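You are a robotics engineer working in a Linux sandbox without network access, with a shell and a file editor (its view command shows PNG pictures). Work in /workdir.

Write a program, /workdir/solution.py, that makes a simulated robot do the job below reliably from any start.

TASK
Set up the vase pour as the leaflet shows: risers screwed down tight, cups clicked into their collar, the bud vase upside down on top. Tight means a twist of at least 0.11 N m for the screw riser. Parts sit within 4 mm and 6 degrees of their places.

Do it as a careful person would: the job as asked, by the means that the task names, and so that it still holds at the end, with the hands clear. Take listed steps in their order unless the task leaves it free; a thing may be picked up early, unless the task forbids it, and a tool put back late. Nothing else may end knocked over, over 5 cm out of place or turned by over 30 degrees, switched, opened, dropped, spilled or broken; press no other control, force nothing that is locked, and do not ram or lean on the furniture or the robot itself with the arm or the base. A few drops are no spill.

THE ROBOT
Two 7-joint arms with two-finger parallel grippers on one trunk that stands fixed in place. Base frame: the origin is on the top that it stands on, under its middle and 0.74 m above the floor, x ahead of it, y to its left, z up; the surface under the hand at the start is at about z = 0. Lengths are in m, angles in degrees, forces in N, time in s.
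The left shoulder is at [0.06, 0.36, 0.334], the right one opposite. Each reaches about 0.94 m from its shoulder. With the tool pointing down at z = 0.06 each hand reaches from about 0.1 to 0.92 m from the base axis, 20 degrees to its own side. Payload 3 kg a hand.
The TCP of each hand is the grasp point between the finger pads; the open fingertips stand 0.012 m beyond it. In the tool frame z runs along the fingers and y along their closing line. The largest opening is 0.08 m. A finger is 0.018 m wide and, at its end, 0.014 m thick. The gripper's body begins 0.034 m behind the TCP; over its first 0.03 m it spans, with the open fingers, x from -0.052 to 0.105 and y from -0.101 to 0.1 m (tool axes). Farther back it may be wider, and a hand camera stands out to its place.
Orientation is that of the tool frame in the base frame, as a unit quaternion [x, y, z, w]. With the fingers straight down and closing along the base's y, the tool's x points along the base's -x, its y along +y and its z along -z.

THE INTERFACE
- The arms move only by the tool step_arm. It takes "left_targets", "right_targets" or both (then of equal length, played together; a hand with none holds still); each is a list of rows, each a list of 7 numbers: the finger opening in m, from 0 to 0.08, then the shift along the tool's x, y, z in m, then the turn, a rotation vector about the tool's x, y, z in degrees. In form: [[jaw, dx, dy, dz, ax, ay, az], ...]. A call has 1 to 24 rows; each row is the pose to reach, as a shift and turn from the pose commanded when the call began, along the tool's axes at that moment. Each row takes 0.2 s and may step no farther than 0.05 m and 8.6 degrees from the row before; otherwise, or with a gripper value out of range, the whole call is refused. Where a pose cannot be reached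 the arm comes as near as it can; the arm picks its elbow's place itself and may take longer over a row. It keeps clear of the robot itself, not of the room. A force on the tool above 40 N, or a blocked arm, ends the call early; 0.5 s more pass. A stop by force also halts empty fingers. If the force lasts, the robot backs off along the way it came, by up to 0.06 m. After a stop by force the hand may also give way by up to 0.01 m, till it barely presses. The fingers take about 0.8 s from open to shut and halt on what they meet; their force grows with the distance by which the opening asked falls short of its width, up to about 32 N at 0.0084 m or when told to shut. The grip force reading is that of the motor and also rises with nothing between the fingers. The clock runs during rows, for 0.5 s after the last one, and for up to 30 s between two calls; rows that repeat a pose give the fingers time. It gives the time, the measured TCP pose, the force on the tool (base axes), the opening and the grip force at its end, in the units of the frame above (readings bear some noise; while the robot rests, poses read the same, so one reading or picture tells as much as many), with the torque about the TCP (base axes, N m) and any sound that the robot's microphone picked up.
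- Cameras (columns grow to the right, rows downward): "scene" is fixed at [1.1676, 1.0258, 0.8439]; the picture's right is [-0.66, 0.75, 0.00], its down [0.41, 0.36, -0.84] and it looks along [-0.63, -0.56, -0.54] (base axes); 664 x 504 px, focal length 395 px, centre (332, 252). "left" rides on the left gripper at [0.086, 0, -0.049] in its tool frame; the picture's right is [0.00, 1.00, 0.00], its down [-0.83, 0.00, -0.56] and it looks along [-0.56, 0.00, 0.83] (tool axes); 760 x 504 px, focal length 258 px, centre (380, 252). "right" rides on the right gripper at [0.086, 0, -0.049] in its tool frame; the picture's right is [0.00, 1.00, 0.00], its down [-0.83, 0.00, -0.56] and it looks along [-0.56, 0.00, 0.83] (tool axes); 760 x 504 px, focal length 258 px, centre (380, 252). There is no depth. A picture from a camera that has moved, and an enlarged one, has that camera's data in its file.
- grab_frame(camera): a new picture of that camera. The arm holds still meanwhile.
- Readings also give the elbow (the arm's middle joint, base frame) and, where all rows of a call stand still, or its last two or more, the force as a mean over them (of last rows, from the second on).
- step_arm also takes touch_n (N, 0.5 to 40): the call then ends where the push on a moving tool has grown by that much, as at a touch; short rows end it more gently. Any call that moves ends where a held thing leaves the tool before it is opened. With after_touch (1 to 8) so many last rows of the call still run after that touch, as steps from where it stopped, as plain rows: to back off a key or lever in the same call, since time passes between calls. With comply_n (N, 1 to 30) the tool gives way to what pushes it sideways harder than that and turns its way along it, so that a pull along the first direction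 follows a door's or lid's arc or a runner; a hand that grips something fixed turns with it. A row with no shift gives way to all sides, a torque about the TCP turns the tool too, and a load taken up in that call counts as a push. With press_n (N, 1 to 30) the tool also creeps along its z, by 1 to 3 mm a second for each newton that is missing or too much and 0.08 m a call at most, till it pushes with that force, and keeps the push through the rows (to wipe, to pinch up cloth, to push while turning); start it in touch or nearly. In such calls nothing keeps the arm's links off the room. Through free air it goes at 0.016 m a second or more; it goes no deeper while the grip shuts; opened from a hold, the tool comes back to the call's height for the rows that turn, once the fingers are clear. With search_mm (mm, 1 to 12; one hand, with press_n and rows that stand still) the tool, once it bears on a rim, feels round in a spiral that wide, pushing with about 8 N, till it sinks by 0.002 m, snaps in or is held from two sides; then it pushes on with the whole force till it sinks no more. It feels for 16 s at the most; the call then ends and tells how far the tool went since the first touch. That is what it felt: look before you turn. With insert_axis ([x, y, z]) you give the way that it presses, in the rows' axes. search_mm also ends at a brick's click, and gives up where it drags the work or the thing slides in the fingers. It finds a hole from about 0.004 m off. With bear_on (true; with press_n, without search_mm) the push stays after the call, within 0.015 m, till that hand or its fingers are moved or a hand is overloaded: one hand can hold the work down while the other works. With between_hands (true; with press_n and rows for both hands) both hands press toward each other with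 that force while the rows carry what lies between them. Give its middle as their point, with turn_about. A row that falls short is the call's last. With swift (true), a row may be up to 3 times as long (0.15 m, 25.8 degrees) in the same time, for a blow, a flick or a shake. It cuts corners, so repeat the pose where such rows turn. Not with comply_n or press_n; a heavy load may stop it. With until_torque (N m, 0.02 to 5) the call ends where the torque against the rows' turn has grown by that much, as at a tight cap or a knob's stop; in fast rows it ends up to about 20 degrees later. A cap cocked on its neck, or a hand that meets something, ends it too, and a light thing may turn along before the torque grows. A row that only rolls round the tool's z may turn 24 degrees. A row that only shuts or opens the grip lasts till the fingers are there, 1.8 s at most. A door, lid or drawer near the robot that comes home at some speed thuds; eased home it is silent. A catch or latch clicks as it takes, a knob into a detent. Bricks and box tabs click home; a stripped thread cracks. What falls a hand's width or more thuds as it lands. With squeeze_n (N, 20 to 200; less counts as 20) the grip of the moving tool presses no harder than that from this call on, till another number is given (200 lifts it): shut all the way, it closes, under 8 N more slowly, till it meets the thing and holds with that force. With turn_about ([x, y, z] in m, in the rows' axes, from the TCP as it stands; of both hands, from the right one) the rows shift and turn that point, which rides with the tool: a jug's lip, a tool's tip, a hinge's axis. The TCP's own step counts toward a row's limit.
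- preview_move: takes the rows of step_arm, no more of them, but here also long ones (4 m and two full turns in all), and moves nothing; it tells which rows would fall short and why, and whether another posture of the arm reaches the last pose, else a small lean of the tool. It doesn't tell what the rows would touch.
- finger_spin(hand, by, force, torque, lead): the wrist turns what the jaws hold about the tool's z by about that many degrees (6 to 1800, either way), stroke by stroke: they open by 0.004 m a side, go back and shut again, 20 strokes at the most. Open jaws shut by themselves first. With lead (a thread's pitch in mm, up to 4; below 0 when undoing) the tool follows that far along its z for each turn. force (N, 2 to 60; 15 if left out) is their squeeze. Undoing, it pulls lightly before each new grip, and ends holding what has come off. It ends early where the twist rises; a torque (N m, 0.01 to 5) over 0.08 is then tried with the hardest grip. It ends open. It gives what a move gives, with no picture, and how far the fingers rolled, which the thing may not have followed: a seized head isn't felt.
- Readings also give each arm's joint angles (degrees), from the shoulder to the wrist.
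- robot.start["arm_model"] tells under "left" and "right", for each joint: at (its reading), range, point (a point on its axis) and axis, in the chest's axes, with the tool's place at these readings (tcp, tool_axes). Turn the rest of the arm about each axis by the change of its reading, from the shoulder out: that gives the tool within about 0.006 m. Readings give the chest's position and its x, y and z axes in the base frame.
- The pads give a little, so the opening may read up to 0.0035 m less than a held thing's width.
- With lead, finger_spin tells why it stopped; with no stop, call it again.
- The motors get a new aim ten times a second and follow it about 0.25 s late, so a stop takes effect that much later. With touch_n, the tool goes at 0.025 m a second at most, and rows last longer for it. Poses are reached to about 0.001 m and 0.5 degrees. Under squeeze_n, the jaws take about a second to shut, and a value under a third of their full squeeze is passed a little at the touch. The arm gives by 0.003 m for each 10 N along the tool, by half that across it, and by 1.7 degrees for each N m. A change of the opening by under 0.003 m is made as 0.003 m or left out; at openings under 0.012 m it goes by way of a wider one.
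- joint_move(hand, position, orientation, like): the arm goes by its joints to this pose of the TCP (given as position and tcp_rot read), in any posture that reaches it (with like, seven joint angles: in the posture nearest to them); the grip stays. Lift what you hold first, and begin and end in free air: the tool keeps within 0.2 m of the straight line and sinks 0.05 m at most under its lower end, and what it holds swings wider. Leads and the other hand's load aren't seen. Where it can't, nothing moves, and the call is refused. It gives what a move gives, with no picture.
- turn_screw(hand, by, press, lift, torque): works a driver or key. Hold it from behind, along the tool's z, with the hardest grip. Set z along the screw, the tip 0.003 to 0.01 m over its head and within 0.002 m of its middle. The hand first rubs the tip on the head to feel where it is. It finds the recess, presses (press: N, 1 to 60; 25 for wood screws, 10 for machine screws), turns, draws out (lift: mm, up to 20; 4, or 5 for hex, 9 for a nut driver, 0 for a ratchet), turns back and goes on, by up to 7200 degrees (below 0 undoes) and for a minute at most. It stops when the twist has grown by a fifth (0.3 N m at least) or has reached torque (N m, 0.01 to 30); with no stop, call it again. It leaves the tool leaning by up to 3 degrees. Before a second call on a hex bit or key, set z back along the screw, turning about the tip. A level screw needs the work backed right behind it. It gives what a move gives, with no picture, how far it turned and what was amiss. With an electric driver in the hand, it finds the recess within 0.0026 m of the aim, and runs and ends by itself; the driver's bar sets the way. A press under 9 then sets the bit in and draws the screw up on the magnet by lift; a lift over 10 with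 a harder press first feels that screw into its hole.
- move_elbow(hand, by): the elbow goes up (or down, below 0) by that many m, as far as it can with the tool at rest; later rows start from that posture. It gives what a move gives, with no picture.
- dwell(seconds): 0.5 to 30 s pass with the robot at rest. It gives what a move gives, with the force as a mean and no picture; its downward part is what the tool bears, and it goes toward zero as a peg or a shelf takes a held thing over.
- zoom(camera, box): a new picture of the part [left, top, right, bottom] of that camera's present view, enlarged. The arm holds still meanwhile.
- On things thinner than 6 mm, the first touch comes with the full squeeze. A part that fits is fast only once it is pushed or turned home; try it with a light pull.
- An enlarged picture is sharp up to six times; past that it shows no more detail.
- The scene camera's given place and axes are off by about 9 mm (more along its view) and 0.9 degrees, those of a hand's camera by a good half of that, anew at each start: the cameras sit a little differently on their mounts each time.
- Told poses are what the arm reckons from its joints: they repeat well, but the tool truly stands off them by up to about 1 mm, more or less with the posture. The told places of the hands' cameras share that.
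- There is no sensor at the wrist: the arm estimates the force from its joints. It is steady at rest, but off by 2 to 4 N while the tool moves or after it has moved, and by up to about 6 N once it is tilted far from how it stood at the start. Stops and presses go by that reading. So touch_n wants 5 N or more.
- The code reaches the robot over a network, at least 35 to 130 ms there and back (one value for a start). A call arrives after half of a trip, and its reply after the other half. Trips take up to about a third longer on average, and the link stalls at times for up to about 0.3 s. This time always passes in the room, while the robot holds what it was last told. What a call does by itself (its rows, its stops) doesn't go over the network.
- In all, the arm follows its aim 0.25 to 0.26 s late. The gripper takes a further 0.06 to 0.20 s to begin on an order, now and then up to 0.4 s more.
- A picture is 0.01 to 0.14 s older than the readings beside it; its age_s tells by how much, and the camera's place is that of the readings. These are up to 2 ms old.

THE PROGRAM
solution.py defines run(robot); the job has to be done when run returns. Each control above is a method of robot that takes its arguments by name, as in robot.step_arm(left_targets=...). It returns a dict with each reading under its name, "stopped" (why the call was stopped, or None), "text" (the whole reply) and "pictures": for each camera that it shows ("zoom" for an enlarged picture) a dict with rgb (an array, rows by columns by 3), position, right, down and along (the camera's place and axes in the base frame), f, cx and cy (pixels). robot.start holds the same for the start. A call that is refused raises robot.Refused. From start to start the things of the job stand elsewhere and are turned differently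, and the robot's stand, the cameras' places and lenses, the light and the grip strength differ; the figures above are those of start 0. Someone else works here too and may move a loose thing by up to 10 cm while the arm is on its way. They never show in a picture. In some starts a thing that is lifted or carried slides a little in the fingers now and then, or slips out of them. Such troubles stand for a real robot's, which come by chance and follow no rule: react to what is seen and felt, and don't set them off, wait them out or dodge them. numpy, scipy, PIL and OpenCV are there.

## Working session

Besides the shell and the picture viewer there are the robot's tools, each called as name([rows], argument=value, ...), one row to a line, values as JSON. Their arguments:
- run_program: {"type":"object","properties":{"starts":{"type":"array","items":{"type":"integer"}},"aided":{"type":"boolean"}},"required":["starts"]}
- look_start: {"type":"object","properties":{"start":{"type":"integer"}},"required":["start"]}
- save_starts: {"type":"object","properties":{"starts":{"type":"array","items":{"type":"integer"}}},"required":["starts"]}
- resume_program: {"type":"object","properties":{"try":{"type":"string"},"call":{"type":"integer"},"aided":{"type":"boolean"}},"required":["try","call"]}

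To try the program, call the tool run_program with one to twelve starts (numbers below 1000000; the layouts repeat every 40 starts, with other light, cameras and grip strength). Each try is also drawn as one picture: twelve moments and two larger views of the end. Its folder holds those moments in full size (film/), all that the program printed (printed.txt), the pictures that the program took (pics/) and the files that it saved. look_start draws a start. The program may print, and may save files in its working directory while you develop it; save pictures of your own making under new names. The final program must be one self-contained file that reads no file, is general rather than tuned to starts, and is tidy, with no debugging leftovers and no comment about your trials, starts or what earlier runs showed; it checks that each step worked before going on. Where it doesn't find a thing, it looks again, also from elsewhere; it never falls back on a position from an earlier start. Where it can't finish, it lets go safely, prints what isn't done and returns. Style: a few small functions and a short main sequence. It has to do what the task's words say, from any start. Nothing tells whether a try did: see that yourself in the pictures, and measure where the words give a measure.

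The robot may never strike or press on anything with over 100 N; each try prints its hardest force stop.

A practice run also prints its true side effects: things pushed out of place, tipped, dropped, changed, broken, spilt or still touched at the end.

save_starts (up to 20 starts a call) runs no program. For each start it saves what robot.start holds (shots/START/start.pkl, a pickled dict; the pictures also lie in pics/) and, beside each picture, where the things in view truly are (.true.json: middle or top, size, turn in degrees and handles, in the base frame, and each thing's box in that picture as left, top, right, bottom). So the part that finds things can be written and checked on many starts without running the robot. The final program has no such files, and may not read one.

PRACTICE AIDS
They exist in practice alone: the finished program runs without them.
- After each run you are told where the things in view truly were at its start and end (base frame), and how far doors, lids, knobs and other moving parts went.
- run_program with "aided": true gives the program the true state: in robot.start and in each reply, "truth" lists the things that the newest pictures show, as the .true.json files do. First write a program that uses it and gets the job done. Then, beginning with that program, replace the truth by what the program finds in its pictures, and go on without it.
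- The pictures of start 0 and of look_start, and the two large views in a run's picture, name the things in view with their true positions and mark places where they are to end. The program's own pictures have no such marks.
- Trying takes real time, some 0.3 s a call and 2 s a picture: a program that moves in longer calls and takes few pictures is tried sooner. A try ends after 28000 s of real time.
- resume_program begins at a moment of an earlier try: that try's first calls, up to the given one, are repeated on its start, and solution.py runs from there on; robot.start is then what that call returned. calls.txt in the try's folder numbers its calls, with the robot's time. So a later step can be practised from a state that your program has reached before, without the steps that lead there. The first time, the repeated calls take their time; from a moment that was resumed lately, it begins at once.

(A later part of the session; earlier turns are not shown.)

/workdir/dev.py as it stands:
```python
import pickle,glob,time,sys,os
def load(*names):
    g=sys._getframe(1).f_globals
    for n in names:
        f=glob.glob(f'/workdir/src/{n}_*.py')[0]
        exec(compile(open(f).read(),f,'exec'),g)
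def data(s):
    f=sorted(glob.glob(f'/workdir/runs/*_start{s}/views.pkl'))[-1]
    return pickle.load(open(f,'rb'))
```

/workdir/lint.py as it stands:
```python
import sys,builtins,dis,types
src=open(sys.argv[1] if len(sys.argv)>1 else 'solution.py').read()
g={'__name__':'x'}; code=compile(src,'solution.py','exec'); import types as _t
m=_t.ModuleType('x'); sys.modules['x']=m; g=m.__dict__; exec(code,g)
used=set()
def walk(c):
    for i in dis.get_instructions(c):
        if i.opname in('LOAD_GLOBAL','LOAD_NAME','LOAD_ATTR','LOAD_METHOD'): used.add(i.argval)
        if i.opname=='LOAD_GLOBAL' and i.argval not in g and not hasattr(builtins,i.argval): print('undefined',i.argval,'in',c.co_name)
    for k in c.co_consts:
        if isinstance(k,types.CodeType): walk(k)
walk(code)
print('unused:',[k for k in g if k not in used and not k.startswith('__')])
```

```bash
cd /workdir && cat src/h_*.py src/i_*.py
```

```text
# ---------------------------------------------------------------- looking over the desk

# Eye, yaw and pitch of the right hand's views; the left hand takes their mirror images.
CROSSING_VIEWS = [((0.56, 0.01, 0.3), 200, 30), ((0.51, 0.09, 0.29), 110, 52), ((0.44, -0.17, 0.3), 60, 0),
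                  ((0.52, 0, 0.3), -40, 30), ((0.48, -0.05, 0.36), 0, 25)]
SURVEY_VIEWS = [((0.42, -0.2, 0.4), 0, 22), ((0.62, -0.14, 0.37), 20, 28), ((0.62, -0.44, 0.37), 0, 28),
                ((0.42, -0.44, 0.39), 0, 22)]
STANDPOINTS = [(0, 0, 0), (-0.06, 0.07, 0.05), (0.07, 0.03, -0.03)]
PARTS = {CANVAS: 1, WIDE: 1, VASE: 1, SLIM: 1, RISER: 4, COLLAR: 1, LEVEL: 1}
TEAL_STAIN = np.array([-0.063, 0.013, -0.004])


def tour(arms, side, stations, shift=(0, 0, 0)):
    arm = arms[side]
    arm.other.park()
    return arm.look_from([eye_pose(arm.mirror * np.add(eye, shift), arm.mirror[1] * yaw, pitch)
                          for eye, yaw, pitch in stations])


def first_look(arms, shift):
    """Calibrates both hand cameras; gives each one's survey views, and the crossing views of both."""
    sides, crossing = [], []
    for side, arm in enumerate(arms):
        close, wide = tour(arms, side, CROSSING_VIEWS, shift), tour(arms, side, SURVEY_VIEWS, shift)
        arm.fix, arm.gain = calibrate(close + wide)
        sides.append([replace(view, fix=arm.fix, gain=arm.gain) for view in wide])
        crossing += [replace(view, fix=arm.fix, gain=arm.gain) for view in close]
    return sides, crossing


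def find_pan(views):
    """The pan, with its x axis pointing away from the teal stain, as in the leaflet."""
    for pan in search(PAN, 1, views):
        stain = TEAL_STAIN + floor_grid((-0.012, 0.012), (-0.012, 0.012), 0, 0.002)
        return Thing(PAN, max((pan.T, pan.T @ pose(rot=turn(Z, 180))),
                              key=lambda T: occupied(views, "teal", apply(T, stain)).sum()))
    raise Trouble("the pan is not in sight")


def blobs(mask, grid, least):
    """The flat coordinates of the cells of each connected patch that has least cells or more."""
    count, labels = cv2.connectedComponents(cv2.morphologyEx(mask.astype(np.uint8), cv2.MORPH_OPEN, np.ones((2, 2))))
    return [np.float32(grid[labels == k, :2]) for k in range(1, count) if np.sum(labels == k) >= least]


def map_room(scene, views, crossing):
    """Notes the pan, the desk's outline, the boards and all that must not be touched."""
    pan = find_pan(views)
    known = search(CANVAS, 1, views, [pan], 0.036, ANY_MOTION)
    leaflet = search(LEAFLET, 1, views + crossing, [pan, *known], least=0.35)
    boards = search(BOARD, 2, views, least=0.2)
    grid = floor_grid((0.1, 0.95), (-0.85, 0.7), 0.002, 0.01)
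    wood = blobs(occupied(views, "wood", grid) > 0.4, grid, 200)
    if not (known and leaflet and wood and len(boards) == 2):
        raise Trouble("the canvas, the leaflet or a parts board is not in sight")
    desk = cv2.convexHull(np.vstack(wood))
    (_, wall), (front, left) = desk[:, 0].min(0), desk[:, 0].max(0)
    strange = np.min([thing.distance(grid + Z * 0.02) for thing in [pan, *known, *leaflet]], 0) > 0.045
    strange &= (grid[..., 0] < front - 0.02) & (grid[..., 1] > wall + 0.02) & (grid[..., 1] < left - 0.2)
    cloth = occupied(views, "grey", grid + Z * 0.02) - occupied(views, "blue", grid + Z * 0.02) > 0.6
    heaps = blobs(cloth & strange, grid, 60)
    scene.fixed = [*leaflet, cuboid((0.5, wall - 0.035, 0.5), (1.4, 0.1, 1)),
                   cuboid((0, 0, -0.02), (0.15, 0.1, 0.049), known[0].T),
                   *(post(np.array([0.05, y, 0]), 0.11, 0.14) for y in (-0.36, 0.36)),
                   *(cuboid((0, 0, 0.085), (*size, 0.17), pose((*middle, 0), turn(Z, yaw)))
                     for middle, size, yaw in map(cv2.minAreaRect, heaps))]
    scene.pan, scene.boards, scene.desk = pan, boards, desk


def find_parts(scene, sides):
    """Searches the desk, the pan and the canvas for the parts that are missing."""
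    for kind, count in PARTS.items():
        near, far = sides[::-1] if kind in (CANVAS, WIDE, VASE) else sides
        for views, ground in product((near, far), (0.036, 0.047, 0.012) if kind is CANVAS else (0.006, 0.064)):
            known = scene.built + scene.loose
            missing = count - sum(thing.kind is kind for thing in known)
            if missing > 0:
                found = search(kind, missing, views, known + scene.fixed * (kind is not CANVAS), ground, ANY_MOTION, doubt=scene.doubt)
                scene.loose += [thing for thing in found if cv2.pointPolygonTest(scene.desk, tuple(thing.middle[:2]), True) > -0.03]


def recognise(scene, sides):
    """The loose things that still show where they were noted; what has shifted on the canvas counts as loose again."""
    found = []
    for thing in scene.loose + scene.built[len(STUDS):]:
        seen, backing = refit(thing, sides[int(thing.middle[1] > 0.05)])
        if thing in scene.built:
            if backing > 0.2 and flat_gap(seen.middle, thing.middle) < 0.008:
                continue
            scene.built.remove(thing)
        if backing > 0.5:
            found.append(seen)
    return found


def survey(arms, scene):
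    """Finds the pan and all loose parts, looking again from elsewhere while one is missing."""
    for shift in np.roll(STANDPOINTS, -(scene.setbacks // 2), 0):
        try:
            if scene.pan:
                sides = [tour(arms, side, SURVEY_VIEWS, shift) for side in (0, 1)]
                follow_pan(scene, sides[0] + sides[1])
            else:
                sides, crossing = first_look(arms, shift)
                map_room(scene, sides[0] + sides[1], crossing)
        except Trouble as trouble:
            print("Looking again:", trouble)
            continue
        scene.loose = recognise(scene, sides)
        find_parts(scene, sides)
        if len(scene.built + scene.loose) == sum(PARTS.values()):
            return
    if not scene.pan:
        raise Trouble("the desk could not be made out")


def follow_pan(scene, views):
    """Notes where the pan is now; what is built on it has gone along."""
    pan, backing = best_fit(PAN, [scene.pan.T], views, outline(views, PAN.paint), FLAT_MOTION)
    if backing < 0.5:
        pan = find_pan(views)
        if pan.T[:3, 0] @ scene.pan.T[:3, 0] < 0:
            pan.T = pan.T @ pose(rot=turn(Z, 180))
    scene.move_pan(pan.T)


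def look_closely(arm, thing):
    """Close views of a thing; the things around it must be where they were."""
    views = arm.inspect(thing)
    for other in arm.scene.loose + arm.scene.built[len(STUDS):]:
        if np.linalg.norm(other.middle - thing.middle) < 0.2 and all(vacated(other, view) for view in views):
            raise Trouble(f"the {other.kind.name} has moved")
    return views


def measure(arm, thing, doubt=None):
    """Looks closely at a thing and notes its pose, and in the same views that of the canvas under it."""
    scene, views = arm.scene, look_closely(arm, thing)
    if thing is scene.pan:
        return follow_pan(scene, views)
    seen, backing = refit(thing, views, doubt)
    if backing < (0.25 if thing.kind is CANVAS else 0.4) or any(other.distance(seen.middle) < 0 for other in scene.built
                                                                  if other.kind is thing.kind and other is not thing):
        scene.loose = [other for other in scene.loose if other is not thing]
        raise Trouble(f"the {thing.kind.name} is not where it was")
    thing.T = seen.T @ FLIP if thing.kind is LEVEL and lacks_vial(seen, views) else seen.T
    canvas = scene.part(CANVAS)
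    if canvas and canvas is not thing and flat_gap(thing.middle, canvas.middle) < 0.1:
        canvas.T = fit(canvas, outline(views, CANVAS.paint), FLAT_MOTION, (3, 2, 1.5, 1, 1)).T


def locate(arm, thing):
    """Measures a thing that lies about, which may be either way round and must touch the ground."""
    measure(arm, thing, arm.scene.doubt)
    drop = arm.scene.drop(thing)
    thing.T = shifted(thing.T, -Z * drop * (abs(drop) < 0.004))
    return thing


# ---------------------------------------------------------------- picking and placing

BACK_OFF, LIFT = 0.06, 0.04
END_GRIP = {RISER: 0.022, SLIM: 0.095, WIDE: 0.058, COLLAR: 0.0245, LEVEL: 0.016}
SIDE_GRIPS = {RISER: (0.022, 0.027), SLIM: (0.07, 0.085, 0.1), WIDE: (0.025, 0.045), COLLAR: (0.008,),
              VASE: (0.045, 0.03, 0.06), LEVEL: (0.016,)}
STANDING_TILTS = {RISER: (0, 8, -8, 16, -16)}


class Blocked(Trouble):
    """The hand has no room at a point."""

    def __init__(self, text, point):
        super().__init__(text)
        self.point = point


def grip_at(kind, height, pitch, short=0.003):
    """The tool in a thing's frame, a little short of its axis at height; at pitch 0 it comes from the thing's top."""
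    return pose(Z * (height - kind.height / 2), downward(0, pitch)) @ pose(-Z * short)


def end_grips(kind):
    return [(grip_at(kind, END_GRIP[kind], pitch), abs(pitch) / 8) for pitch in (0, 10, -10, 20, -20, 30, -30)]


def side_grips(kind):
    """Grips across a thing's axis, each with its cost; shallow ones and, on a riser, those end to end come last."""
    grips = [(grip_at(kind, height, pitch), 0.2 * rank)
             for rank, height in enumerate(SIDE_GRIPS[kind]) for pitch in np.arange(-180, 180, 7.5)]
    grips += [(grip_at(kind, SIDE_GRIPS[kind][0], pitch, 0.007), 1.5) for pitch in (75, 90, 105, -75, -90, -105)]
    return grips + [(pose(X * 0.003, axes(-X, side * Y)), 2.5) for side in (-1, 1) if kind is RISER]


def opening(kind, grip):
    return min(OPEN, np.ptp(kind.skin @ grip[:3, 1]) + 0.015)


def spins(kind, step):
    return [pose(rot=turn(Z, a)) for a in range(0, 360, step if kind.round else 180)]


def grip_frames(thing):
    """The frames, all alike to a thing's shape, whose y axis is level enough to close the fingers along."""
    T = pose(thing.middle, axes(thing.axis, Z + 0.001 * X)) if thing.kind.round else thing.T
    return [(T @ spin, 4 * abs((T @ spin)[2, 1])) for spin in spins(thing.kind, 15) if abs((T @ spin)[2, 1]) < 0.4]


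def goal_frames(kind, T):
    return [(T @ spin, 0) for spin in spins(kind, 15)]


def resting_frames(kind, spots, tilts):
    """Frames in which a thing touches the ground at one of the spots, with a cost for leaning."""
    if not spots:
        raise Trouble(f"no free spot for the {kind.name}")
    return [(rested(kind, turn(Z, yaw) @ turn(Y, tilt), spot), 0.1 * rank + (wrap(tilt, 90) / 12) ** 2)
            for rank, spot in enumerate(spots) for yaw in range(0, 360, 30) for tilt in tilts]


def ranked(arm, frames, grip, balls, without):
    """The frames in which the hand has room for a grip, each after its cost, the cheapest first."""
    tools = np.array([T for T, _ in frames]) @ grip
    outward = unit((tools[:, :3, 3] - arm.chain.points[0]) * (X + Y))
    cost = [cost for _, cost in frames] + np.arccos(np.clip(-tools[:, 2, 2], -1, 1)) ** 2
    cost += np.sum((0.15 * tools[:, :3, 0] - 0.5 * tools[:, :3, 2]) * outward, 1)
    possible = np.flatnonzero((tools[:, 2, 2] < 0.4) & ((tools[:, 2] @ np.c_[PALM[:, :3], np.ones(len(PALM))].T - PALM[:, 3]).min(1) > 0))
    if len(possible):
        cost[possible] += arm.scene.risk(carried(balls, tools[possible]), without)
    return sorted(((cost[k], frames[k][0]) for k in possible if np.isfinite(cost[k])), key=lambda pair: pair[0])


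def best_reachable(arm, options, grip, balls, lift, without):
    """Cost, frame and posture of the best of the ranked frames that the arm can come to and leave."""
    best = np.inf, None, None
    for cost, frame in options[:16]:
        if cost + 0.4 < best[0]:
            tool = frame @ grip
            posture = arm.posture(tool, balls, (-BACK_OFF * tool[:3, 2], lift * Z), without=without)
            if posture is not None and cost + arm.chain.strain(posture) < best[0]:
                best = cost + arm.chain.strain(posture), frame, posture
    return best


def plan_pick(arm, thing, grips, goals, depth):
    """The grip, frame and posture with which the arm best takes a thing to bring it to one of the goals."""
    frames, plans, best = grip_frames(thing), [], (np.inf,)
    for grip, cost in grips if frames else ():
        balls = hand_balls(opening(thing.kind, grip))
        picks = ranked(arm, frames, grip, balls, ())
        puts = picks and ranked(arm, goals, grip, balls, [thing])
        if puts:
            plans.append((cost + picks[0][0] + puts[0][0], cost, grip, balls, picks, puts))
    for bound, cost, grip, balls, picks, puts in sorted(plans, key=lambda plan: plan[0])[:20]:
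        if bound + 0.6 < best[0]:
            pick_cost, frame, posture = best_reachable(arm, picks, grip, balls, LIFT, [thing])
            if pick_cost < np.inf:
                cost += pick_cost + best_reachable(arm, puts, grip, balls, depth + 0.02, [thing])[0]
                best = (cost, grip, frame, posture) if cost < best[0] else best
    if best[0] == np.inf:
        at_goal = not any(ranked(arm, goals, grip, hand_balls(opening(thing.kind, grip)), [thing]) for grip, _ in grips)
        raise Blocked(f"no room to handle the {thing.kind.name}", goals[0][0][:3, 3] if at_goal else thing.middle)
    return best[1:]


def plan_put(arm, kind, grip, goals, depth):
    """The goal and posture at which the arm best holds a thing with a grip."""
    balls = hand_balls(opening(kind, grip))
    cost, goal, posture = best_reachable(arm, ranked(arm, goals, grip, balls, ()), grip, balls, depth + 0.02, ())
    if cost == np.inf:
        raise Blocked(f"no room for the hand at the {kind.name}'s place", goals[0][0][:3, 3])
    return goal, posture


def reach_for(arm, thing, tool, posture):
    """Brings the open fingers round a thing, after a last look that it is still there."""
    arm.set_jaw(opening(thing.kind, inverse(thing.T) @ tool))
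    arm.approach(tool, posture, -BACK_OFF * tool[:3, 2])
    if vacated(thing, arm.look()):
        raise Trouble(f"the {thing.kind.name} has moved")
    arm.move(tool, touch_n=8)


def pick(arm, thing, grips, goals, depth=0.0):
    kind = thing.kind
    grip, frame, posture = plan_pick(arm, thing, grips, goals, depth)
    reach_for(arm, thing, frame @ grip, posture)
    arm.set_jaw(0, squeeze_n=200 if kind in (RISER, LEVEL) else 20)
    held = Thing(kind, inverse(grip))
    if abs(held.distance(Y * arm.width / 2 + np.outer((-0.006, 0.003, 0.012), Z)).min()) > 0.005:
        raise Trouble(f"the fingers did not close on the {kind.name} as they should")
    arm.held = held
    arm.scene.loose.remove(thing)
    arm.move(shifted(arm.T, LIFT * Z), step=0.012)


def sight_held(arm, view):
    """Notes how the held thing sits between the pads; gives by how far that differs from before."""
    before, (x, y, z) = Thing(arm.held.kind, arm.T @ arm.held.T), arm.T[:3, :3].T
    free = np.array([[*x, 0, 0, 0], [*z, 0, 0, 0], [0, 0, 0, *y]])
    starts = [shifted(arm.T @ pose(rot=turn(Y, pitch)) @ arm.held.T, -Z * sag) for pitch in (0, 20, -20) for sag in (0, 0.01)]
    seen, backing = best_fit(before.kind, starts, [view], outline([view], before.kind.paint), free)
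    if backing < 0.25:
        raise Trouble(f"the {before.kind.name} does not show in the fingers")
    arm.held = Thing(before.kind, inverse(arm.T) @ seen.T)
    return np.linalg.norm(seen.skin - before.skin, axis=1).max()


def hover(arm, goals, depth=0.0, base=None):
    """Carries the held thing over the best of the goals; gives the tool pose that puts it there."""
    for _ in range(4):
        grip = inverse(arm.held.T)
        goal, posture = plan_put(arm, arm.held.kind, grip, goals, depth)
        arm.approach(goal @ grip, posture, Z * (depth + 0.02))
        view = arm.look()
        if base and vacated(base, view):
            raise Trouble(f"the {base.kind.name} has moved")
        if sight_held(arm, view) < 0.004:
            return goal @ inverse(arm.held.T)
    raise Trouble(f"the {arm.held.kind.name} keeps sliding in the fingers")


def lower(arm, tool, depth=0.0):
    """Lowers the held thing into place till it touches; gives how far above tool that was."""
    if depth is not None:
        arm.move(shifted(tool, Z * (depth + 0.006)), step=0.01)
    if arm.slide(shifted(tool, Z * 0.002), step=0.002, touch_n=5):
        arm.slide(shifted(tool, -Z * 0.002), step=0.001, touch_n=5)
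    return arm.T[2, 3] - tool[2, 3]


def let_go(arm):
    """Opens the fingers and notes the thing as loose."""
    held, arm.held = arm.held, None
    thing = Thing(held.kind, arm.T @ held.T)
    arm.set_jaw(opening(held.kind, inverse(held.T)))
    arm.scene.loose.append(thing)
    return thing


def back_off(arm):
    arm.retreat([-BACK_OFF * arm.T[:3, 2], BACK_OFF * unit(Z - arm.T[:3, 2]), BACK_OFF * Z])


def put_down(arm, goals):
    lower(arm, hover(arm, goals))
    thing = let_go(arm)
    back_off(arm)
    if thing.kind.round and abs(thing.axis[2]) > 0.9:
        thing.T = rested(thing.kind, axes(Z * thing.axis[2]), thing.middle * (X + Y) + Z * thing.skin[:, 2].min())
    return thing


def shift_to_spot(arm, thing, tilts):
    """Sets a thing down on a free spot, with its axis at one of the tilts from upright."""
    spots = arm.scene.free_spots(thing, (2 * thing.middle + arm.scene.pan.middle) / 3)
    goals = resting_frames(thing.kind, spots, tilts)
    pick(arm, thing, side_grips(thing.kind), goals)
    return put_down(arm, goals)


def make_room(arms, scene, point):
    """Moves the loose thing that most crowds a point to a free spot, the same way up."""
    things = [thing for thing in scene.loose if thing.kind is not CANVAS and thing.distance(point) < 0.2
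              and all(flat_gap(thing.middle, spot) > 0.015 for spot in scene.cleared)]
    for thing in sorted(things, key=lambda thing: thing.distance(point) - thing.middle[2]):
        arm = arm_for(arms, thing.middle)
        tilt = 90 * round(angle(locate(arm, thing).axis, Z) / 90)
        with suppress(Blocked):
            return scene.cleared.append(shift_to_spot(arm, thing, {tilt, -tilt % 360}).middle)
    raise Trouble("nothing can be moved out of the way")


def stand_up(arms, thing):
    """Turns a thing onto its foot, by way of lying if it stands on its head; gives it, located, with its arm."""
    for _ in range(5):
        arm = arm_for(arms, thing.middle)
        tilt = angle(locate(arm, thing).axis, Z)
        if tilt < 28:
            return arm, thing
        thing = shift_to_spot(arm, thing, STANDING_TILTS.get(thing.kind, (0,)) if tilt < 140 else (90, -90))
    raise Trouble(f"the {thing.kind.name} does not stay upright")
```

```bash
cd /workdir && cat src/j_*.py src/k_*.py src/x_*.py; cat build.py mock.py
```

```text
# ---------------------------------------------------------------- carrying the canvas between both hands

CORNER_JAW, CORNER_PLAY, CLAMP_FORCE = 0.04, 0.008, 10
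CANVAS_BALLS = beads(floor_grid((-0.092, 0.093), (-0.069, 0.07), 0, 0.023).reshape(-1, 3), 0.0085)


def corner_grips(corner):
    """Tool poses in the canvas's frame with the fingers astride a corner, each with its cost."""
    outward = unit(corner)
    edge = CANVAS.half * (corner - Z) - outward * CORNER_JAW / 2
    return [(pose(edge + Z * up, downward(bearing(outward), lean)) @ pose((-0.009, 0, -finger), turn(Z, spin)),
             abs(lean - 15) / 30 + 400 * up)
            for up, finger in ((0, 0.005), (0.005, 0.012)) for lean in (5, 15, 25, 35) for spin in (0, 180)]


def carry_path(start, goal, height):
    """The canvas's poses on the way up, across and down."""
    stops = [start, *(shifted(T, Z * (height - T[2, 3])) for T in (start, goal)), goal]
    return np.array([T for a, b in zip(stops, stops[1:]) for T in line(a, b, 0.015, 4)])


def corner_plans(arm, canvas, corner, path):
    """Cost, grip, first posture and body of each way in which an arm can hold a corner along a path."""
    balls, plans = hand_balls(CORNER_JAW), []
    for grip, cost in corner_grips(corner):
        clear = shifted(grip, unit(corner * CANVAS.half) * CORNER_PLAY)
        if arm.scene.risk(carried(balls, path[[0, -1]] @ clear), [canvas]).max() < np.inf:
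            for posture in arm.chain.postures(canvas.T @ grip)[:4]:
                postures = arm.chain.follow(posture, path @ grip)
                if postures is not None and arm.is_clear(postures, balls, without=[canvas]):
                    plans.append((cost + arm.chain.strain(postures).max(), grip, posture, arm_balls(arm.chain, postures[::3], PALM[::3])))
    return plans


def plan_carry(arms, canvas, place):
    """The goal, the carrying height, and each arm's grip and posture that keep the arms farthest from trouble."""
    options = []
    for spin, (a, b), height in product(spins(CANVAS, 180), product((-1, 1), repeat=2), (0.1, 0.145)):
        corner, goal = a * X + b * Y, place @ spin
        path = carry_path(canvas.T, goal, height)
        if (canvas.T[:3, :3] @ corner)[1] < 0 and arms[0].scene.gaps(carried(CANVAS_BALLS, path[3:-3]), [canvas]).min() > 0.005:
            for right, left in product(*(corner_plans(arm, canvas, side * corner, path) for arm, side in zip(arms, (1, -1)))):
                gap = gap_between(right[3], left[3]).min()
                if gap > 0.02:
                    options.append((right[0] + left[0] + 0.1 / gap + 5 * height, goal, height, (right[1:3], left[1:3])))
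    if not options:
        raise Blocked("no room to carry the canvas", canvas.middle)
    return min(options, key=lambda option: option[0])[1:]


def span(arms):
    """The level direction from the right hand to the left one."""
    return unit((arms[1].T - arms[0].T)[:3, 3] * (X + Y))


def draw_together(arms, by, **options):
    """Moves each hand toward the other one."""
    paths = [line(arm.T, shifted(arm.T, side * by * span(arms)), 0.001, 7) for arm, side in zip(arms, (1, -1))]
    return move_together(arms, [path[-min(map(len, paths)):] for path in paths], **options)


def clamp_force(arms):
    reply = arms[0].call("dwell", seconds=0.5)
    return np.subtract(reply["left_force"], reply["right_force"]) @ span(arms) / 2


def held_canvas(arms, grips):
    """The canvas's pose as the two hands that clamp it give it."""
    corners = [apply(arm.T, apply(inverse(grip), grip[:3, 3])) for arm, grip in zip(arms, grips)]
    frames = [arm.T @ inverse(grip) for arm, grip in zip(arms, grips)]
    have, want = corners[1] - corners[0], frames[0][:3, :3] @ (grips[1] - grips[0])[:3, 3]
    return pose((frames[0] + frames[1])[:3, 3] / 2, turn(Z, bearing(have) - bearing(want)) @ frames[0][:3, :3])


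def clamp(arms, canvas, holds):
    """Brings the fingers astride two opposite corners and presses them toward each other."""
    for arm in arms:
        arm.park()
    for arm, (grip, posture) in zip(arms[::-1], holds[::-1]):
        tool = canvas.T @ grip
        arm.set_jaw(CORNER_JAW)
        arm.approach(tool, posture, BACK_OFF * Z + CORNER_PLAY * unit((tool[:3, 3] - canvas.middle) * (X + Y)))
        if vacated(canvas, arm.look()):
            raise Trouble("the canvas has moved")
    for arm in arms:
        arm.move(shifted(arm.T, -BACK_OFF * Z), touch_n=8)
    slack = clamp_force(arms)
    draw_together(arms, CORNER_PLAY - 0.002)
    for _ in range(8):
        if clamp_force(arms) - slack > CLAMP_FORCE:
            return
        draw_together(arms, 0.001)
    raise Trouble("the hands did not meet the canvas")


def carry(arms, grips, poses, **options):
    """Takes the clamped canvas through poses; tells whether nothing stopped it."""
    now = inverse(held_canvas(arms, grips))
    return move_together(arms, [[T @ now @ arm.T for T in poses] for arm in arms], **options)


def unclamp(arms):
    draw_together(arms, -CORNER_PLAY - 0.002)
    for arm in arms:
        arm.retreat([BACK_OFF * Z, -BACK_OFF * arm.T[:3, 2]])


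def lay_canvas(arms, canvas, place):
    """Carries the canvas to its place and lets it down there."""
    goal, height, holds = plan_carry(arms, canvas, place)
    grips = [grip for grip, _ in holds]
    clamp(arms, canvas, holds)
    try:
        above = shifted(goal, Z * 0.016)
        if not carry(arms, grips, carry_path(held_canvas(arms, grips), above, height)):
            raise Trouble("the canvas was held up on its way")
        clamp_force(arms)
        carry(arms, grips, [above] * 2)
    finally:
        now = held_canvas(arms, grips)
        carry(arms, grips, line(now, shifted(now, Z * (goal[2, 3] - 0.002 - now[2, 3])), 0.001, 7), touch_n=5)
        canvas.T = held_canvas(arms, grips)
        unclamp(arms)


# ---------------------------------------------------------------- the steps of the leaflet

CANVAS_TOP, LEVEL_OFFSET, TRIES = 0.064, -0.08, 10
SEAT_DEPTH = {}


def loose(scene, kind):
    things = [thing for thing in scene.loose if thing.kind is kind]
    if not things:
        raise Trouble(f"no {kind.name} is in sight")
    return things


def accept(scene, thing):
    scene.loose.remove(thing)
    scene.built.append(thing)


def place_of(scene, kind):
    """Where the next part belongs."""
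    if kind is RISER:
        return scene.on_pan(*STUDS[len(scene.built), :2], THREAD_START + kind.height / 2)
    if kind is CANVAS:
        return scene.on_pan(0, 0, CANVAS_TOP - kind.height / 2)
    if kind in (LEVEL, WIDE):
        play = (scene.built[len(STUDS)].middle - scene.pan.middle) * (X + Y)
        place = scene.on_pan(LEVEL_OFFSET * (kind is LEVEL), 0, CANVAS_TOP + kind.height / 2)
        return shifted(place, play / 2) @ pose(rot=turn(Z, 90))
    base = scene.built[-1]
    return pose(base.middle + Z * ((base.kind.height + kind.height) / 2 - SEAT_DEPTH[kind]), axes(-Z if kind is VASE else Z))


def sits_at(thing, place, gap, degrees=3, rise=0.005):
    askew = max(angle(thing.axis, place[:3, 2]), 0 if thing.kind.round else abs(wrap(angle(thing.T[:3, 0], place[:3, 0]), 180)))
    return flat_gap(thing.middle, place[:3, 3]) < gap and abs(thing.middle[2] - place[2, 3]) < rise and askew < degrees


def elbow_room(scene, thing):
    return min(other.distance(thing.skin).min() for other in [*scene.loose, *scene.fixed, scene.pan] if other is not thing)


def bring(arm, thing, place, grips, base=None):
    """Takes a thing to its place, feeling for the seat if it has one, and lets go."""
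    goals, depth = goal_frames(thing.kind, place), SEAT_DEPTH.get(thing.kind, 0)
    pick(arm, thing, grips, goals, depth)
    tool = hover(arm, goals, depth, base)
    if lower(arm, tool, depth) > 0.6 * depth > 0:
        arm.call("step_arm", **arm.rows([arm.T] * 3), press_n=8, search_mm=4, insert_axis=(-arm.T[2, :3]).tolist())
        if lower(arm, shifted(arm.T, Z * (tool - arm.T)[2, 3]), None) > 0.6 * depth:
            raise Trouble(f"the {thing.kind.name} did not slip into its seat")
    thing = let_go(arm)
    back_off(arm)
    return thing


def come_over(arm, thing, height, jaw):
    """Brings the fingers, pointing down, over a standing thing; gives the tool pose at height above its foot."""
    grip = grip_at(thing.kind, height, 0, 0)
    frames, balls = goal_frames(thing.kind, pose(thing.middle)), hand_balls(jaw)
    _, frame, posture = best_reachable(arm, ranked(arm, frames, grip, balls, [thing]), grip, balls, LIFT, [thing])
    if frame is None:
        raise Blocked(f"no room over the {thing.kind.name}", thing.middle)
    arm.set_jaw(jaw)
    arm.approach(frame @ grip, posture, Z * 0.03)
    return frame @ grip


def touch_top(arm, thing, top):
    """Sets the fingertips on the face of a thing that is top above its foot; gives that face's height."""
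    tool = come_over(arm, thing, top + FINGERTIP, 0.023)
    arm.move(shifted(tool, Z * 0.014))
    if arm.slide(shifted(tool, -Z * 0.012), step=0.002, touch_n=5):
        raise Trouble(f"the fingertips did not meet the {thing.kind.name}")
    return arm.T[2, 3] - FINGERTIP


def screw_down(arm, riser):
    """Turns a riser that sits on its stud till the twist rises, and feels that it is down on the nut."""
    arm.move(come_over(arm, riser, END_GRIP[RISER] + 0.003, 0.052), touch_n=8)
    for _ in range(4):
        reply = arm.call("finger_spin", hand=arm.side, by=1200, torque=TIGHT, lead=THREAD_PITCH * 1000)
        if "twist" in (reply["stopped"] or ""):
            break
    arm.jaw = arm.width
    back_off(arm)
    riser.T = pose(riser.middle * (X + Y) + Z * (NUT_TOP + RISER.height / 2))
    foot = touch_top(arm, riser, RISER_BODY) - RISER_BODY
    back_off(arm)
    if "twist" not in (reply["stopped"] or "") or abs(foot - NUT_TOP) > 0.002:
        raise Trouble("the riser is not tight on its nut")


def fit_riser(arms, scene, kind):
    there = [riser for riser in loose(scene, kind) if sits_at(riser, place_of(scene, kind), 0.006, 15, 0.015)]
    if there:
        arm, riser = arm_for(arms, there[0].middle), there[0]
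    else:
        arm, riser = stand_up(arms, max(loose(scene, kind), key=lambda r: elbow_room(scene, r) + 0.1 * (r.axis[2] > 0.9)))
        locate_pan(arm)
        riser = bring(arm, riser, place_of(scene, kind), end_grips(kind))
    screw_down(arm, riser)
    accept(scene, riser)


def fit_canvas(arms, scene, kind):
    canvas = loose(scene, kind)[0]
    for _ in range(3):
        locate_pan(arm_for(arms, scene.pan.middle))
        measure(arm_for(arms, canvas.middle), canvas)
        if sits_at(canvas, place_of(scene, kind), 0.0035, 2, 0.003):
            return accept(scene, canvas)
        lay_canvas(arms, canvas, place_of(scene, kind))
    raise Trouble("the canvas does not lie flat on the risers")


def stand_on_canvas(arms, scene, kind):
    arm, thing = stand_up(arms, loose(scene, kind)[0])
    for _ in range(3):
        if sits_at(thing, place_of(scene, kind), 0.002):
            return accept(scene, thing)
        thing = bring(arm, thing, place_of(scene, kind), end_grips(kind))
        measure(arm, thing)
    raise Trouble(f"the {kind.name} does not stay in its place")


def press_home(arm, thing):
    """Pushes on a thing's top, harder and harder, till it clicks."""
    top = touch_top(arm, thing, thing.kind.height)
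    for _ in range(9):
        reply = arm.call("step_arm", **arm.rows([shifted(arm.T, -Z * 0.0015)] * 3))
        if reply["stopped"] or "click" in reply["text"]:
            break
    arm.slide(shifted(arm.T, Z * 0.02), step=0.005)
    back_off(arm)


def click_on(arms, scene, kind):
    thing, base = loose(scene, kind)[0], scene.built[-1]
    arm = arm_for(arms, thing.middle)
    if not sits_at(thing, place_of(scene, kind), 0.005, 10, 0.008):
        arm, thing = stand_up(arms, thing)
        measure(arm, base)
        thing = bring(arm, thing, place_of(scene, kind), end_grips(kind), base)
    press_home(arm, thing)
    measure(arm, thing)
    accept(scene, thing)


def cap_with_vase(arms, scene, kind):
    vase, base = loose(scene, kind)[0], scene.built[-1]
    arm = arm_for(arms, vase.middle)
    measure(arm, base)
    vase = bring(arm, locate(arm, vase), place_of(scene, kind), side_grips(kind), base)
    measure(arm, vase)
    accept(scene, vase)


STEPS = [*[(RISER, fit_riser)] * len(STUDS), (CANVAS, fit_canvas), (LEVEL, stand_on_canvas), (WIDE, stand_on_canvas),
         (COLLAR, click_on), (SLIM, click_on), (VASE, cap_with_vase)]


def recover(arms, scene):
    """Puts down what is held, frees the hands and looks over the desk anew."""
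    for arm in arms:
        if arm.held:
            arm.move(shifted(arm.T, LIFT * Z))
            spots = scene.free_spots(arm.held, arm.T[:3, 3])
            put_down(arm, resting_frames(arm.held.kind, spots, (0, 90, -90)))
        elif arm.T[2, 3] < 0.08:
            arm.set_jaw(max(arm.jaw, min(OPEN, arm.width + 0.015)))
            back_off(arm)
    survey(arms, scene)


def attempt(step, arms, scene, *arguments):
    """Does a step; after trouble it sorts things out and tries again."""
    trouble = None
    for _ in range(TRIES):
        try:
            if isinstance(trouble, Blocked) and not any(arm.held for arm in arms):
                make_room(arms, scene, trouble.point)
            elif trouble:
                recover(arms, scene)
            return step(arms, scene, *arguments)
        except Trouble as latest:
            trouble = latest
            print("Trying again:", trouble)
    raise trouble


def run(robot):
    scene = Scene()
    arms = [Arm(robot, side, scene) for side in ("right", "left")]
    arms[0].other, arms[1].other = arms[::-1]
    try:
        attempt(survey, arms, scene)
        for kind, step in STEPS:
            attempt(step, arms, scene, kind)
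    except Trouble as trouble:
        print(f"Not done ({trouble}):", ", ".join(kind.name for kind, _ in STEPS[len(scene.built):]))
    for arm in arms:
        with suppress(Trouble):
            arm.park()
import pickle
CAM_P=np.array([0.086,0,-0.049]); CAM_A=unit([-0.5625,0,0.8269])
def cam_pose(at,yaw,pitch,dist):
    R=downward(yaw,pitch); return pose(np.asarray(at,float)-dist*(R@CAM_A)-R@CAM_P,R)
LOG=None
def log(*a):
    global LOG
    if LOG is None: LOG=open('log.txt','w')
    print(*a,file=LOG,flush=True)
class XArm:
    def __init__(s,robot,side):
        s.robot=robot; s.side=side; s.take(robot.start); s.T=s.M.copy(); s.jaw=0.08 if s.w>0.07 else 0.0
        s.K=Chain(robot.start,side) if 'arm_model' in robot.start else None
    def take(s,r):
        s.r=r; s.M=pose(r[s.side+'_position'],Rotation.from_quat(r[s.side+'_tcp_rot']).as_matrix())
        s.w=r[s.side+'_width']; s.f=np.array(r[s.side+'_force']); s.q=np.radians(r[s.side+'_joint angles'])
    def say(s,tag):
        r=s.r
        extra=[l for l in r['text'].split('\n') if not l.startswith(('left_','right_','chest','clock','head','left joints','right joints'))]
        log(tag,'t',r['clock'],'p',np.round(s.M[:3,3]*1000,1),'err',np.round((s.M-s.T)[:3,3]*1000,1),'w',s.w,'gf',r[s.side+'_finger_force'],'F',s.f,'Tq',r[s.side+'_wrist_torque'],extra)
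< truncated lines 351-391 >
...n views:
                A[s].jm(eye_pose((x,y*g,z),yaw*g,pitch))
                out.append((s,tag,A[s].pic())); keep(A[s].truth)
    pickle.dump((out,list(truth.values()),{k:v for k,v in robot.start.items() if k!='pictures'}),open('views.pkl','wb'))


# ---- development logging
import pickle, time, base64, traceback, builtins
LOGF = open('log.txt', 'w'); DEV = dict(truth=[], clock=0, n=0, views=[], arms=None)
def log(*a):
    builtins.print('%d|%.0f' % (DEV['n'], DEV['clock']), *a, file=LOGF, flush=True)
def print(*a):
    log('PRINT', *a)
    if str(a[0]).startswith('Not'): builtins.print(*a)
TN = {'riser': 'screw riser', 'slim cup': 'slim cup', 'wide cup': 'wide cup', 'collar': 'cup collar', 'vase': 'bud vase', 'level': 'pocket level', 'canvas': 'white canvas', 'pan': 'drip pan'}
def mm(v): return '[' + ' '.join('%.1f' % (x * 1000) for x in v) + ']'
def versus(th):
    s = '%s %s tilt %.1f yaw %.1f' % (th.kind.name, mm(th.middle), angle(th.axis, Z), bearing(th.axis if th.kind.round else th.T[:3, 0]))
    T = [t for t in DEV['truth'] if t['name'] == TN.get(th.kind.name)]
    if T:
        t = min(T, key=lambda t: np.linalg.norm(t['centre'] - th.middle))
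        s += ' | err %s tilt %s yaw %s' % (mm(th.middle - t['centre'] + (0.004 * Z if th.kind is PAN else 0)), t['tilt'], t['yaw'])
    return s
def wrapfn(owner, name, after):
    inner = owner[name] if isinstance(owner, dict) else getattr(owner, name)
    def outer(*a, **k):
        r = inner(*a, **k); after(r, *a, **k); return r
    owner.__setitem__(name, outer) if isinstance(owner, dict) else setattr(owner, name, outer)
class Spy:
    def __init__(s, robot): s.robot = robot; s.start = robot.start; s.Refused = robot.Refused
    def __getattr__(s, name):
        def f(**k):
            DEV['n'] += 1
            try: r = getattr(s.robot, name)(**k)
            except s.Refused as e:
                log('  REFUSED', name, e); raise
            DEV['clock'] = r.get('clock', DEV['clock'])
            if r.get('truth') and name == 'grab_frame': DEV['truth'] = r['truth']
            if name != 'grab_frame':
                sides = [x for x in ('right', 'left') if x + '_targets' in k or k.get('hand') == x]
                extra = [l for l in r['text'].split('\n') if l and not l.startswith(('left_', 'right_', 'chest', 'clock', 'head', 'left joints', 'right joints'))]
                opt = {a: b for a, b in k.items() if a not in ('left_targets', 'right_targets', 'hand', 'position', 'orientation', 'like', 'insert_axis')}
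                log('  ', name, opt or '', *('%s %s w%.1f F%s Tz%s' % (x[0], mm(r[x + '_position']), r[x + '_width'] * 1000, r[x + '_force'], r[x + '_wrist_torque'][2]) for x in sides), extra or '')
            return r
        return f
G = globals()
wrapfn(G, 'refit', lambda r, th, v, d=None: log('refit', versus(r[0]), 'sup %.2f' % r[1], 'moved', mm(r[0].middle - th.middle)))
wrapfn(G, 'plan_pick', lambda r, arm, th, *a: log('plan', arm.side, th.kind.name, 'tool tilt %.0f cam z %.2f pitch %.0f at %s' % (angle((r[1] @ r[0])[:3, 2], -Z), (r[1] @ r[0])[2, 0], angle(r[0][:3, 2], -Z), mm((r[1] @ r[0])[:3, 3]))))
def dump(tag, **k):
    pickle.dump(k, open('%s_%03d.pkl' % (tag, DEV['n']), 'wb'))
def raw(v): return dict(rgb=cv2.imencode('.png', v.rgb)[1], told=v.told, f=v.f, middle=v.middle, jaw=v.jaw, fix=v.fix, gain=v.gain)
_sight = sight_held
def sight_held(arm, view):
    th = Thing(arm.held.kind, arm.T @ arm.held.T)
    T = [t for t in DEV['truth'] if t['name'] == TN.get(th.kind.name)]
    t = min(T, key=lambda t: np.linalg.norm(t['centre'] - th.middle)) if T else None
    dump('held', view=raw(view), tool=arm.T, held=arm.held.T, kind=th.kind.name, truth=t)
    if t: log('held', versus(th), 'truth-expected in tool', mm(arm.T[:3, :3].T @ (t['centre'] - th.middle)))
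    if REAL_SIGHT:
        r = _sight(arm, view); log('held seen: changed %.1f' % (r * 1000), versus(Thing(th.kind, arm.T @ arm.held.T))); return r
    if t and np.linalg.norm(t['centre'] - th.middle) > 0.004:
        arm.held = Thing(th.kind, inverse(arm.T) @ pose(t['centre'], th.T[:3, :3])); return 1
    return 0
REAL_SIGHT = False
wrapfn(G, 'follow_pan', lambda r, sc, v: log('pan', versus(sc.pan)))
wrapfn(G, 'touch_top', lambda r, *a: log('top at %.1f' % (r * 1000)))
wrapfn(G, 'clamp_force', lambda r, *a: log('clamp %.1f' % r))
wrapfn(G, 'plan_carry', lambda r, arms, c, p: log('carry', r[1], 'turn %.0f' % wrap(bearing(r[0][:3, 0]) - bearing(c.T[:3, 0])), [(mm((c.T @ g)[:3, 3]), round(angle(g[:3, 2], -Z)), round(g[2, 0], 2)) for g, _ in r[2]]))
wrapfn(G, 'lay_canvas', lambda r, arms, c, p: log('laid', versus(c), 'place', mm(p[:3, 3])))
wrapfn(G, 'lower', lambda r, *a, **k: log('lowered, above goal %.1f' % (r * 1000)))
wrapfn(G, 'survey', lambda r, arms, sc: log('survey', *('\n     ' + versus(t) for t in [sc.pan, *sc.loose])))
def save_state(arms, scene, tag):
    def tt(t): return (t.kind.name, t.T, t.kind.half)
    st = dict(cam=[(a.fix, a.gain) for a in arms], pan=scene.pan.T, desk=scene.desk, **{k: [tt(t) for t in getattr(scene, k)] for k in ('fixed', 'boards', 'built', 'loose')})
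    pickle.dump(st, open('state_%s_call%d.pkl' % (tag, DEV['n']), 'wb'))
def load_state(arms, scene, blob):
    st = pickle.loads(base64.b64decode(blob)); K = {k.name: k for k in (*PARTS, PAN, BOARD, LEAFLET)}
    for a, (f, g) in zip(arms, st['cam']): a.fix, a.gain = f, g; a.jaw = OPEN if a.width > 0.078 else a.width
    scene.pan, scene.desk = Thing(PAN, st['pan']), st['desk']
    for k in ('fixed', 'boards', 'built', 'loose'):
        setattr(scene, k, [Thing(K[n], T) if n in K else cuboid((0, 0, 0), 2 * h, T) for n, T, h in st[k]])
_attempt, _run = attempt, run
def attempt(step, arms, scene, *a):
    k = DEV['k'] = DEV.get('k', -1) + 1
    if STATE and k == 0: load_state(arms, scene, STATE)
    if not FIRST <= k <= LAST or k in SKIP: return
    log('=== STEP', k, step.__name__, 'cpu %.0f' % time.process_time())
    _attempt(step, arms, scene, *a); save_state(arms, scene, k)
def run(robot):
    try: _run(Spy(robot))
    except Exception:
        log(traceback.format_exc()); raise
    log('END cpu %.0f' % time.process_time())
def tr(A,names):
    A.pic()
    for t in (A.truth['things'] if isinstance(A.truth,dict) else A.truth):
        if t['name'] in names: log('   TRUTH',t['name'],t['centre'],t['yaw'],t['tilt'],t['foot_top_z'])
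def run(robot):
    R=XArm(robot,'right'); L=XArm(robot,'left')
    L.jm(pose([0.45,0.45,0.33],downward(0)))
    pan=pose([0.5956,0.0497,0],turn(Z,-5.45))
    G=downward(5)
    R.jm(pose([0.679,-0.296,0.15],G))
    R.go(pose([0.679,-0.296,0.034],G),jaw=0.05); R.say('down')
    R.go(jaw=0.0); R.say('shut'); R.zoom([280,300,480,432])
    R.go(pose([0.679,-0.296,0.12],G)); R.say('up'); tr(R,['screw riser']); R.zoom([280,280,480,412])
    s=apply(pan,[-0.0635,-0.038,0])
    G=downward(60)
    R.jm(pose(s+[0,0,0.12],G))
    R.go(pose(s+[0,0,0.06],G)); R.say('over'); tr(R,['screw riser']); R.zoom([280,250,480,382])
    for z in np.arange(0.055,0.03,-0.002):
        R.go(pose(s+[0,0,z],G),hold=2); R.say('z')
        if R.f[2]>8: break
    tr(R,['screw riser']); R.zoom([280,250,480,382])
    for i in range(3):
        R.call('finger_spin',hand='right',by=720,force=15,torque=0.16,lead=1.25); R.T=R.M.copy(); R.say('spin'); log(R.r.keys()); tr(R,['screw riser','drip pan'])
def tr(A,names):
    A.pic()
    for t in (A.truth['things'] if isinstance(A.truth,dict) else A.truth):
        if t['name'] in names and t['centre'][1]>-0.05: log('   TRUTH',t['name'],t['centre'],t['yaw'],t['tilt'],t['foot_top_z'])
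def run(robot):
    log(robot.start.keys())
    R=XArm(robot,'right')
    R.jaw=0.055
    R.go(hold=3); R.say('free')
    R.go(jaw=0.0,hold=3); R.say('shut'); tr(R,['screw riser','drip pan'])
    T0=R.T.copy()
    for a in (1,2,3,4,6,8,10,13,16,20,25,30):
        R.go(T0@pose(rot=turn(Z,a)),hold=3); R.say(f'turn {a}'); 
        log('   rolled',round(np.degrees(Rotation.from_matrix((inverse(T0)@R.M)[:3,:3]).as_rotvec()[2]),1))
        if a in (4,10,20,30): tr(R,['screw riser','drip pan'])
# usage: build.py final | build.py [first last [statefile]] [skip=..]
import sys,glob,base64,subprocess
src=''.join(open(f).read() for f in sorted(glob.glob('/workdir/src/[a-w]_*.py')))
a=[x for x in sys.argv[1:] if '=' not in x]; o=dict(x.split('=') for x in sys.argv[1:] if '=' in x)
if a[:1]!=['final']:
    first,last=(int(a[0]),int(a[1])) if a else (0,99)
    state=base64.b64encode(open(a[2],'rb').read()).decode() if len(a)>2 else ''
    src+=open('/workdir/src/x_dev.py').read()+f"FIRST, LAST, SKIP, STATE = {first}, {last}, [{o.get('skip','')}], {state!r}\n"
    if 'extra' in o: src+=open(o['extra']).read()
open('/workdir/solution.py','w').write(src)
subprocess.run('cd /tmp; python3 /workdir/lint.py /workdir/solution.py',shell=True)
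import sys,pickle,time,os,glob,types,traceback
m=types.ModuleType('sol'); sys.modules['sol']=m; G=m.__dict__
for f in sorted(glob.glob('/workdir/src/[a-w]_*.py')): exec(compile(open(f).read(),f,'exec'),G)
globals().update({k:v for k,v in G.items() if not k.startswith('__')})
from dev import data
KINDS={k.name:k for k in(RISER,SLIM,WIDE,COLLAR,VASE,LEVEL,CANVAS,PAN,BOARD,LEAFLET)}
NAMES={'screw riser':RISER,'slim cup':SLIM,'wide cup':WIDE,'cup collar':COLLAR,'bud vase':VASE,'pocket level':LEVEL,'white canvas':CANVAS}
def get_scene(s):
    fn=f'cache/scene{s}.pkl'
    if os.path.exists(fn): return pickle.load(open(fn,'rb'))
    out,truth,start=data(s); F=pickle.load(open(f'cache/fix{s}.pkl','rb'))
    sides=[[View.of(p,OPEN,*F[sd]) for sd,tag,p in out if sd==side and (tag=='sur' or (s<12 and tag=='cal' and False))] for side in('right','left')]
    sc=Scene()
    map_room(sc,sides[0]+sides[1],[View.of(p,OPEN,*F[sd]) for sd,tag,p in out if tag=='cal'])
    found=[]; find_parts(sc,sides,found)
    for t in truth:
        k=NAMES.get(t['name'])
        if k and not any(f.kind is k and np.linalg.norm(f.middle-t['centre'])<0.008 for f in found):
            print(s,'from truth',t['name'],t['centre'],t['tilt'])
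            if k is VASE: found=[f for f in found if f.kind is not k]
            found.append(Thing(k,pose(t['centre'],axes(turn(Z,t['yaw']-90)@turn(Y,t['tilt'])@Z))))
    for f in found:
        if abs(f.axis[2])>0.99: f.T=pose(f.middle,axes(Z*f.axis[2],f.T[:3,0]))
    sc.loose=found
    pickle.dump(sc,open(fn,'wb')); return pickle.load(open(fn,'rb'))
class Refused(Exception): pass
class Robot:
    Refused=Refused
    def __init__(s,start):
        s.start=start; s.K={k:Chain(start,k) for k in('left','right')}; s.q={k:np.radians(start[k+'_joint angles']) for k in s.K}; s.w={k:0.08 for k in s.K}; s.t=0; s.n=0; s.pics=0
        s.start=dict(start,**s.reply())
    def T(s,k): return s.K[k].forward(s.q[k][None])[0][0]
    def reply(s,**kw):
        r={'stopped':None,'text':'','clock':s.t}
        for k in s.K:
            T=s.T(k); r.update({k+'_position':T[:3,3],k+'_tcp_rot':Rotation.from_matrix(T[:3,:3]).as_quat(),k+'_joint angles':np.degrees(s.q[k]),k+'_width':s.w[k],k+'_force':[0,0,0],k+'_mean force':[0,0,0],k+'_wrist_torque':[0,0,0]})
        return dict(r,**kw)
    def step_arm(s,left_targets=None,right_targets=None,**kw):
        for k,rows in(('left',left_targets),('right',right_targets)):
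            if rows:
                assert len(rows)<=24
                T0=s.T(k); P=[T0@pose(r[1:4],Rotation.from_rotvec(r[4:],degrees=True).as_matrix()) for r in rows]
                for A,B in zip([T0]+P,P):
                    assert np.linalg.norm((A-B)[:3,3])<=0.05 and Rotation.from_matrix(A[:3,:3].T@B[:3,:3]).magnitude()<=np.radians(8.6)
                    q,ok=s.K[k].solve(s.q[k][None],B,12); s.q[k]=q[0]
                    if not ok[0] or s.K[k].room(q[0])<0: print('   !! row not reached',k,s.K[k].room(q[0]))
                jaw=rows[-1][0]
                if jaw==0 and s.w[k]>0.062 or jaw==0 and not s.arms[k].held:
                    T=s.T(k); ys=np.arange(0.045,0,-0.0002); w=0
                    for th in s.scene.loose:
                        d=th.distance(apply(T,ys[:,None,None]*Y+np.outer((-0.006,0.003,0.012),Z))).min(1)
                        if (d<0).any(): w=max(w,2*ys[(d<0).argmax()])
                    if not s.arms[k].held: s.w[k]=w
                elif jaw>0: s.w[k]=jaw
                n=len(rows)
        s.t+=0.6+0.2*n; s.n+=1; return s.reply()
    def joint_move(s,hand,position,orientation,like):
        q,ok=s.K[hand].solve(np.radians(like)[None],pose(position,Rotation.from_quat(orientation).as_matrix()),12); assert ok[0]
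        s.q[hand]=q[0]; s.t+=2.2; s.n+=1; return s.reply()
    def finger_spin(s,hand,**kw):
        s.t+=165; s.w[hand]=0.055
        th=min(s.scene.loose,key=lambda t:np.linalg.norm(t.middle-s.T(hand)[:3,3])); pass
        return s.reply(text='twist',stopped='the twist at the wrist rose',**{'fingers rolled':2100})
    def dwell(s,seconds): s.t+=seconds; return s.reply()
def trial(s,verbose=False):
    sc0=get_scene(s); _,_,start=data(s); R=Robot(start); R.arms={}
    def survey(arms,scene):
        for a in arms: R.arms[a.side]=a
        R.scene=scene
        if not scene.pan:
            scene.__dict__.update(sc0.__dict__)
            for t in [*scene.loose,scene.pan,*scene.boards]: t.kind=KINDS[t.kind.name]
    G['survey']=survey
    def look(self): R.pics+=1; return None
    G['Arm'].look=look; G['vacated']=lambda *a:False; G['sight_held']=lambda *a:0; G['follow_pan']=lambda *a:None
    G['refit']=lambda th,v,d=None:(th,1); G['touch_top0']=G.get('touch_top0',G['touch_top']); G['touch_top']=lambda arm,th,top:(arm.move(come_over(arm,th,top+FINGERTIP,0.023)),arm.T[2,3]-FINGERTIP)[1]; G['clamp_force']=lambda arms:-np.linalg.norm((arms[0].T-arms[1].T)[:3,3])*700; G['vial_up']=lambda *a:True
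    if 'pc0' not in G: G['pc0']=G['plan_carry']
    def pc(arms,c,p):
        t=time.time(); r=G['pc0'](arms,c,p); print('   carry',r[1],'turn %.0f'%wrap(bearing(r[0][:3,0])-bearing(c.T[:3,0])),[(np.round((c.T@g)[:2,3],2).tolist(),round(angle(g[:3,2],-Z)),'out' if g[2,0]<0 else 'in') for g,_ in r[2]],'t %.0f'%(time.time()-t)); return r
    G['plan_carry']=pc
    if verbose:
        if 'pp0' not in G: G['pp0']=G['plan_pick']
        def pp(arm,thing,grips,goals,depth):
            t=time.time(); r=G['pp0'](arm,thing,grips,goals,depth); T=r[1]@r[0]
            print('   pick',arm.side,thing.kind.name,np.round(thing.middle,3),'tilt %.0f'%angle(thing.axis,Z),'tool tilt %.0f'%angle(T[:3,2],-Z),'cam z %.2f'%T[2,0],'pitch %.0f'%angle(r[0][:3,2],-Z),'t %.1f'%(time.time()-t)); return r
        G['plan_pick']=pp
    t=time.time(); G['run'](R); print(s,'sim %.0f s, calls %d, pics %d, cpu %.0f'%(R.t,R.n,R.pics,time.time()-t),'built',len(R.scene.built),flush=True)
if __name__=='__main__':
    for s in [a for a in sys.argv[1:] if a!='-v']:
        try: trial(int(s),'-v' in sys.argv)
        except Exception: traceback.print_exc()
```

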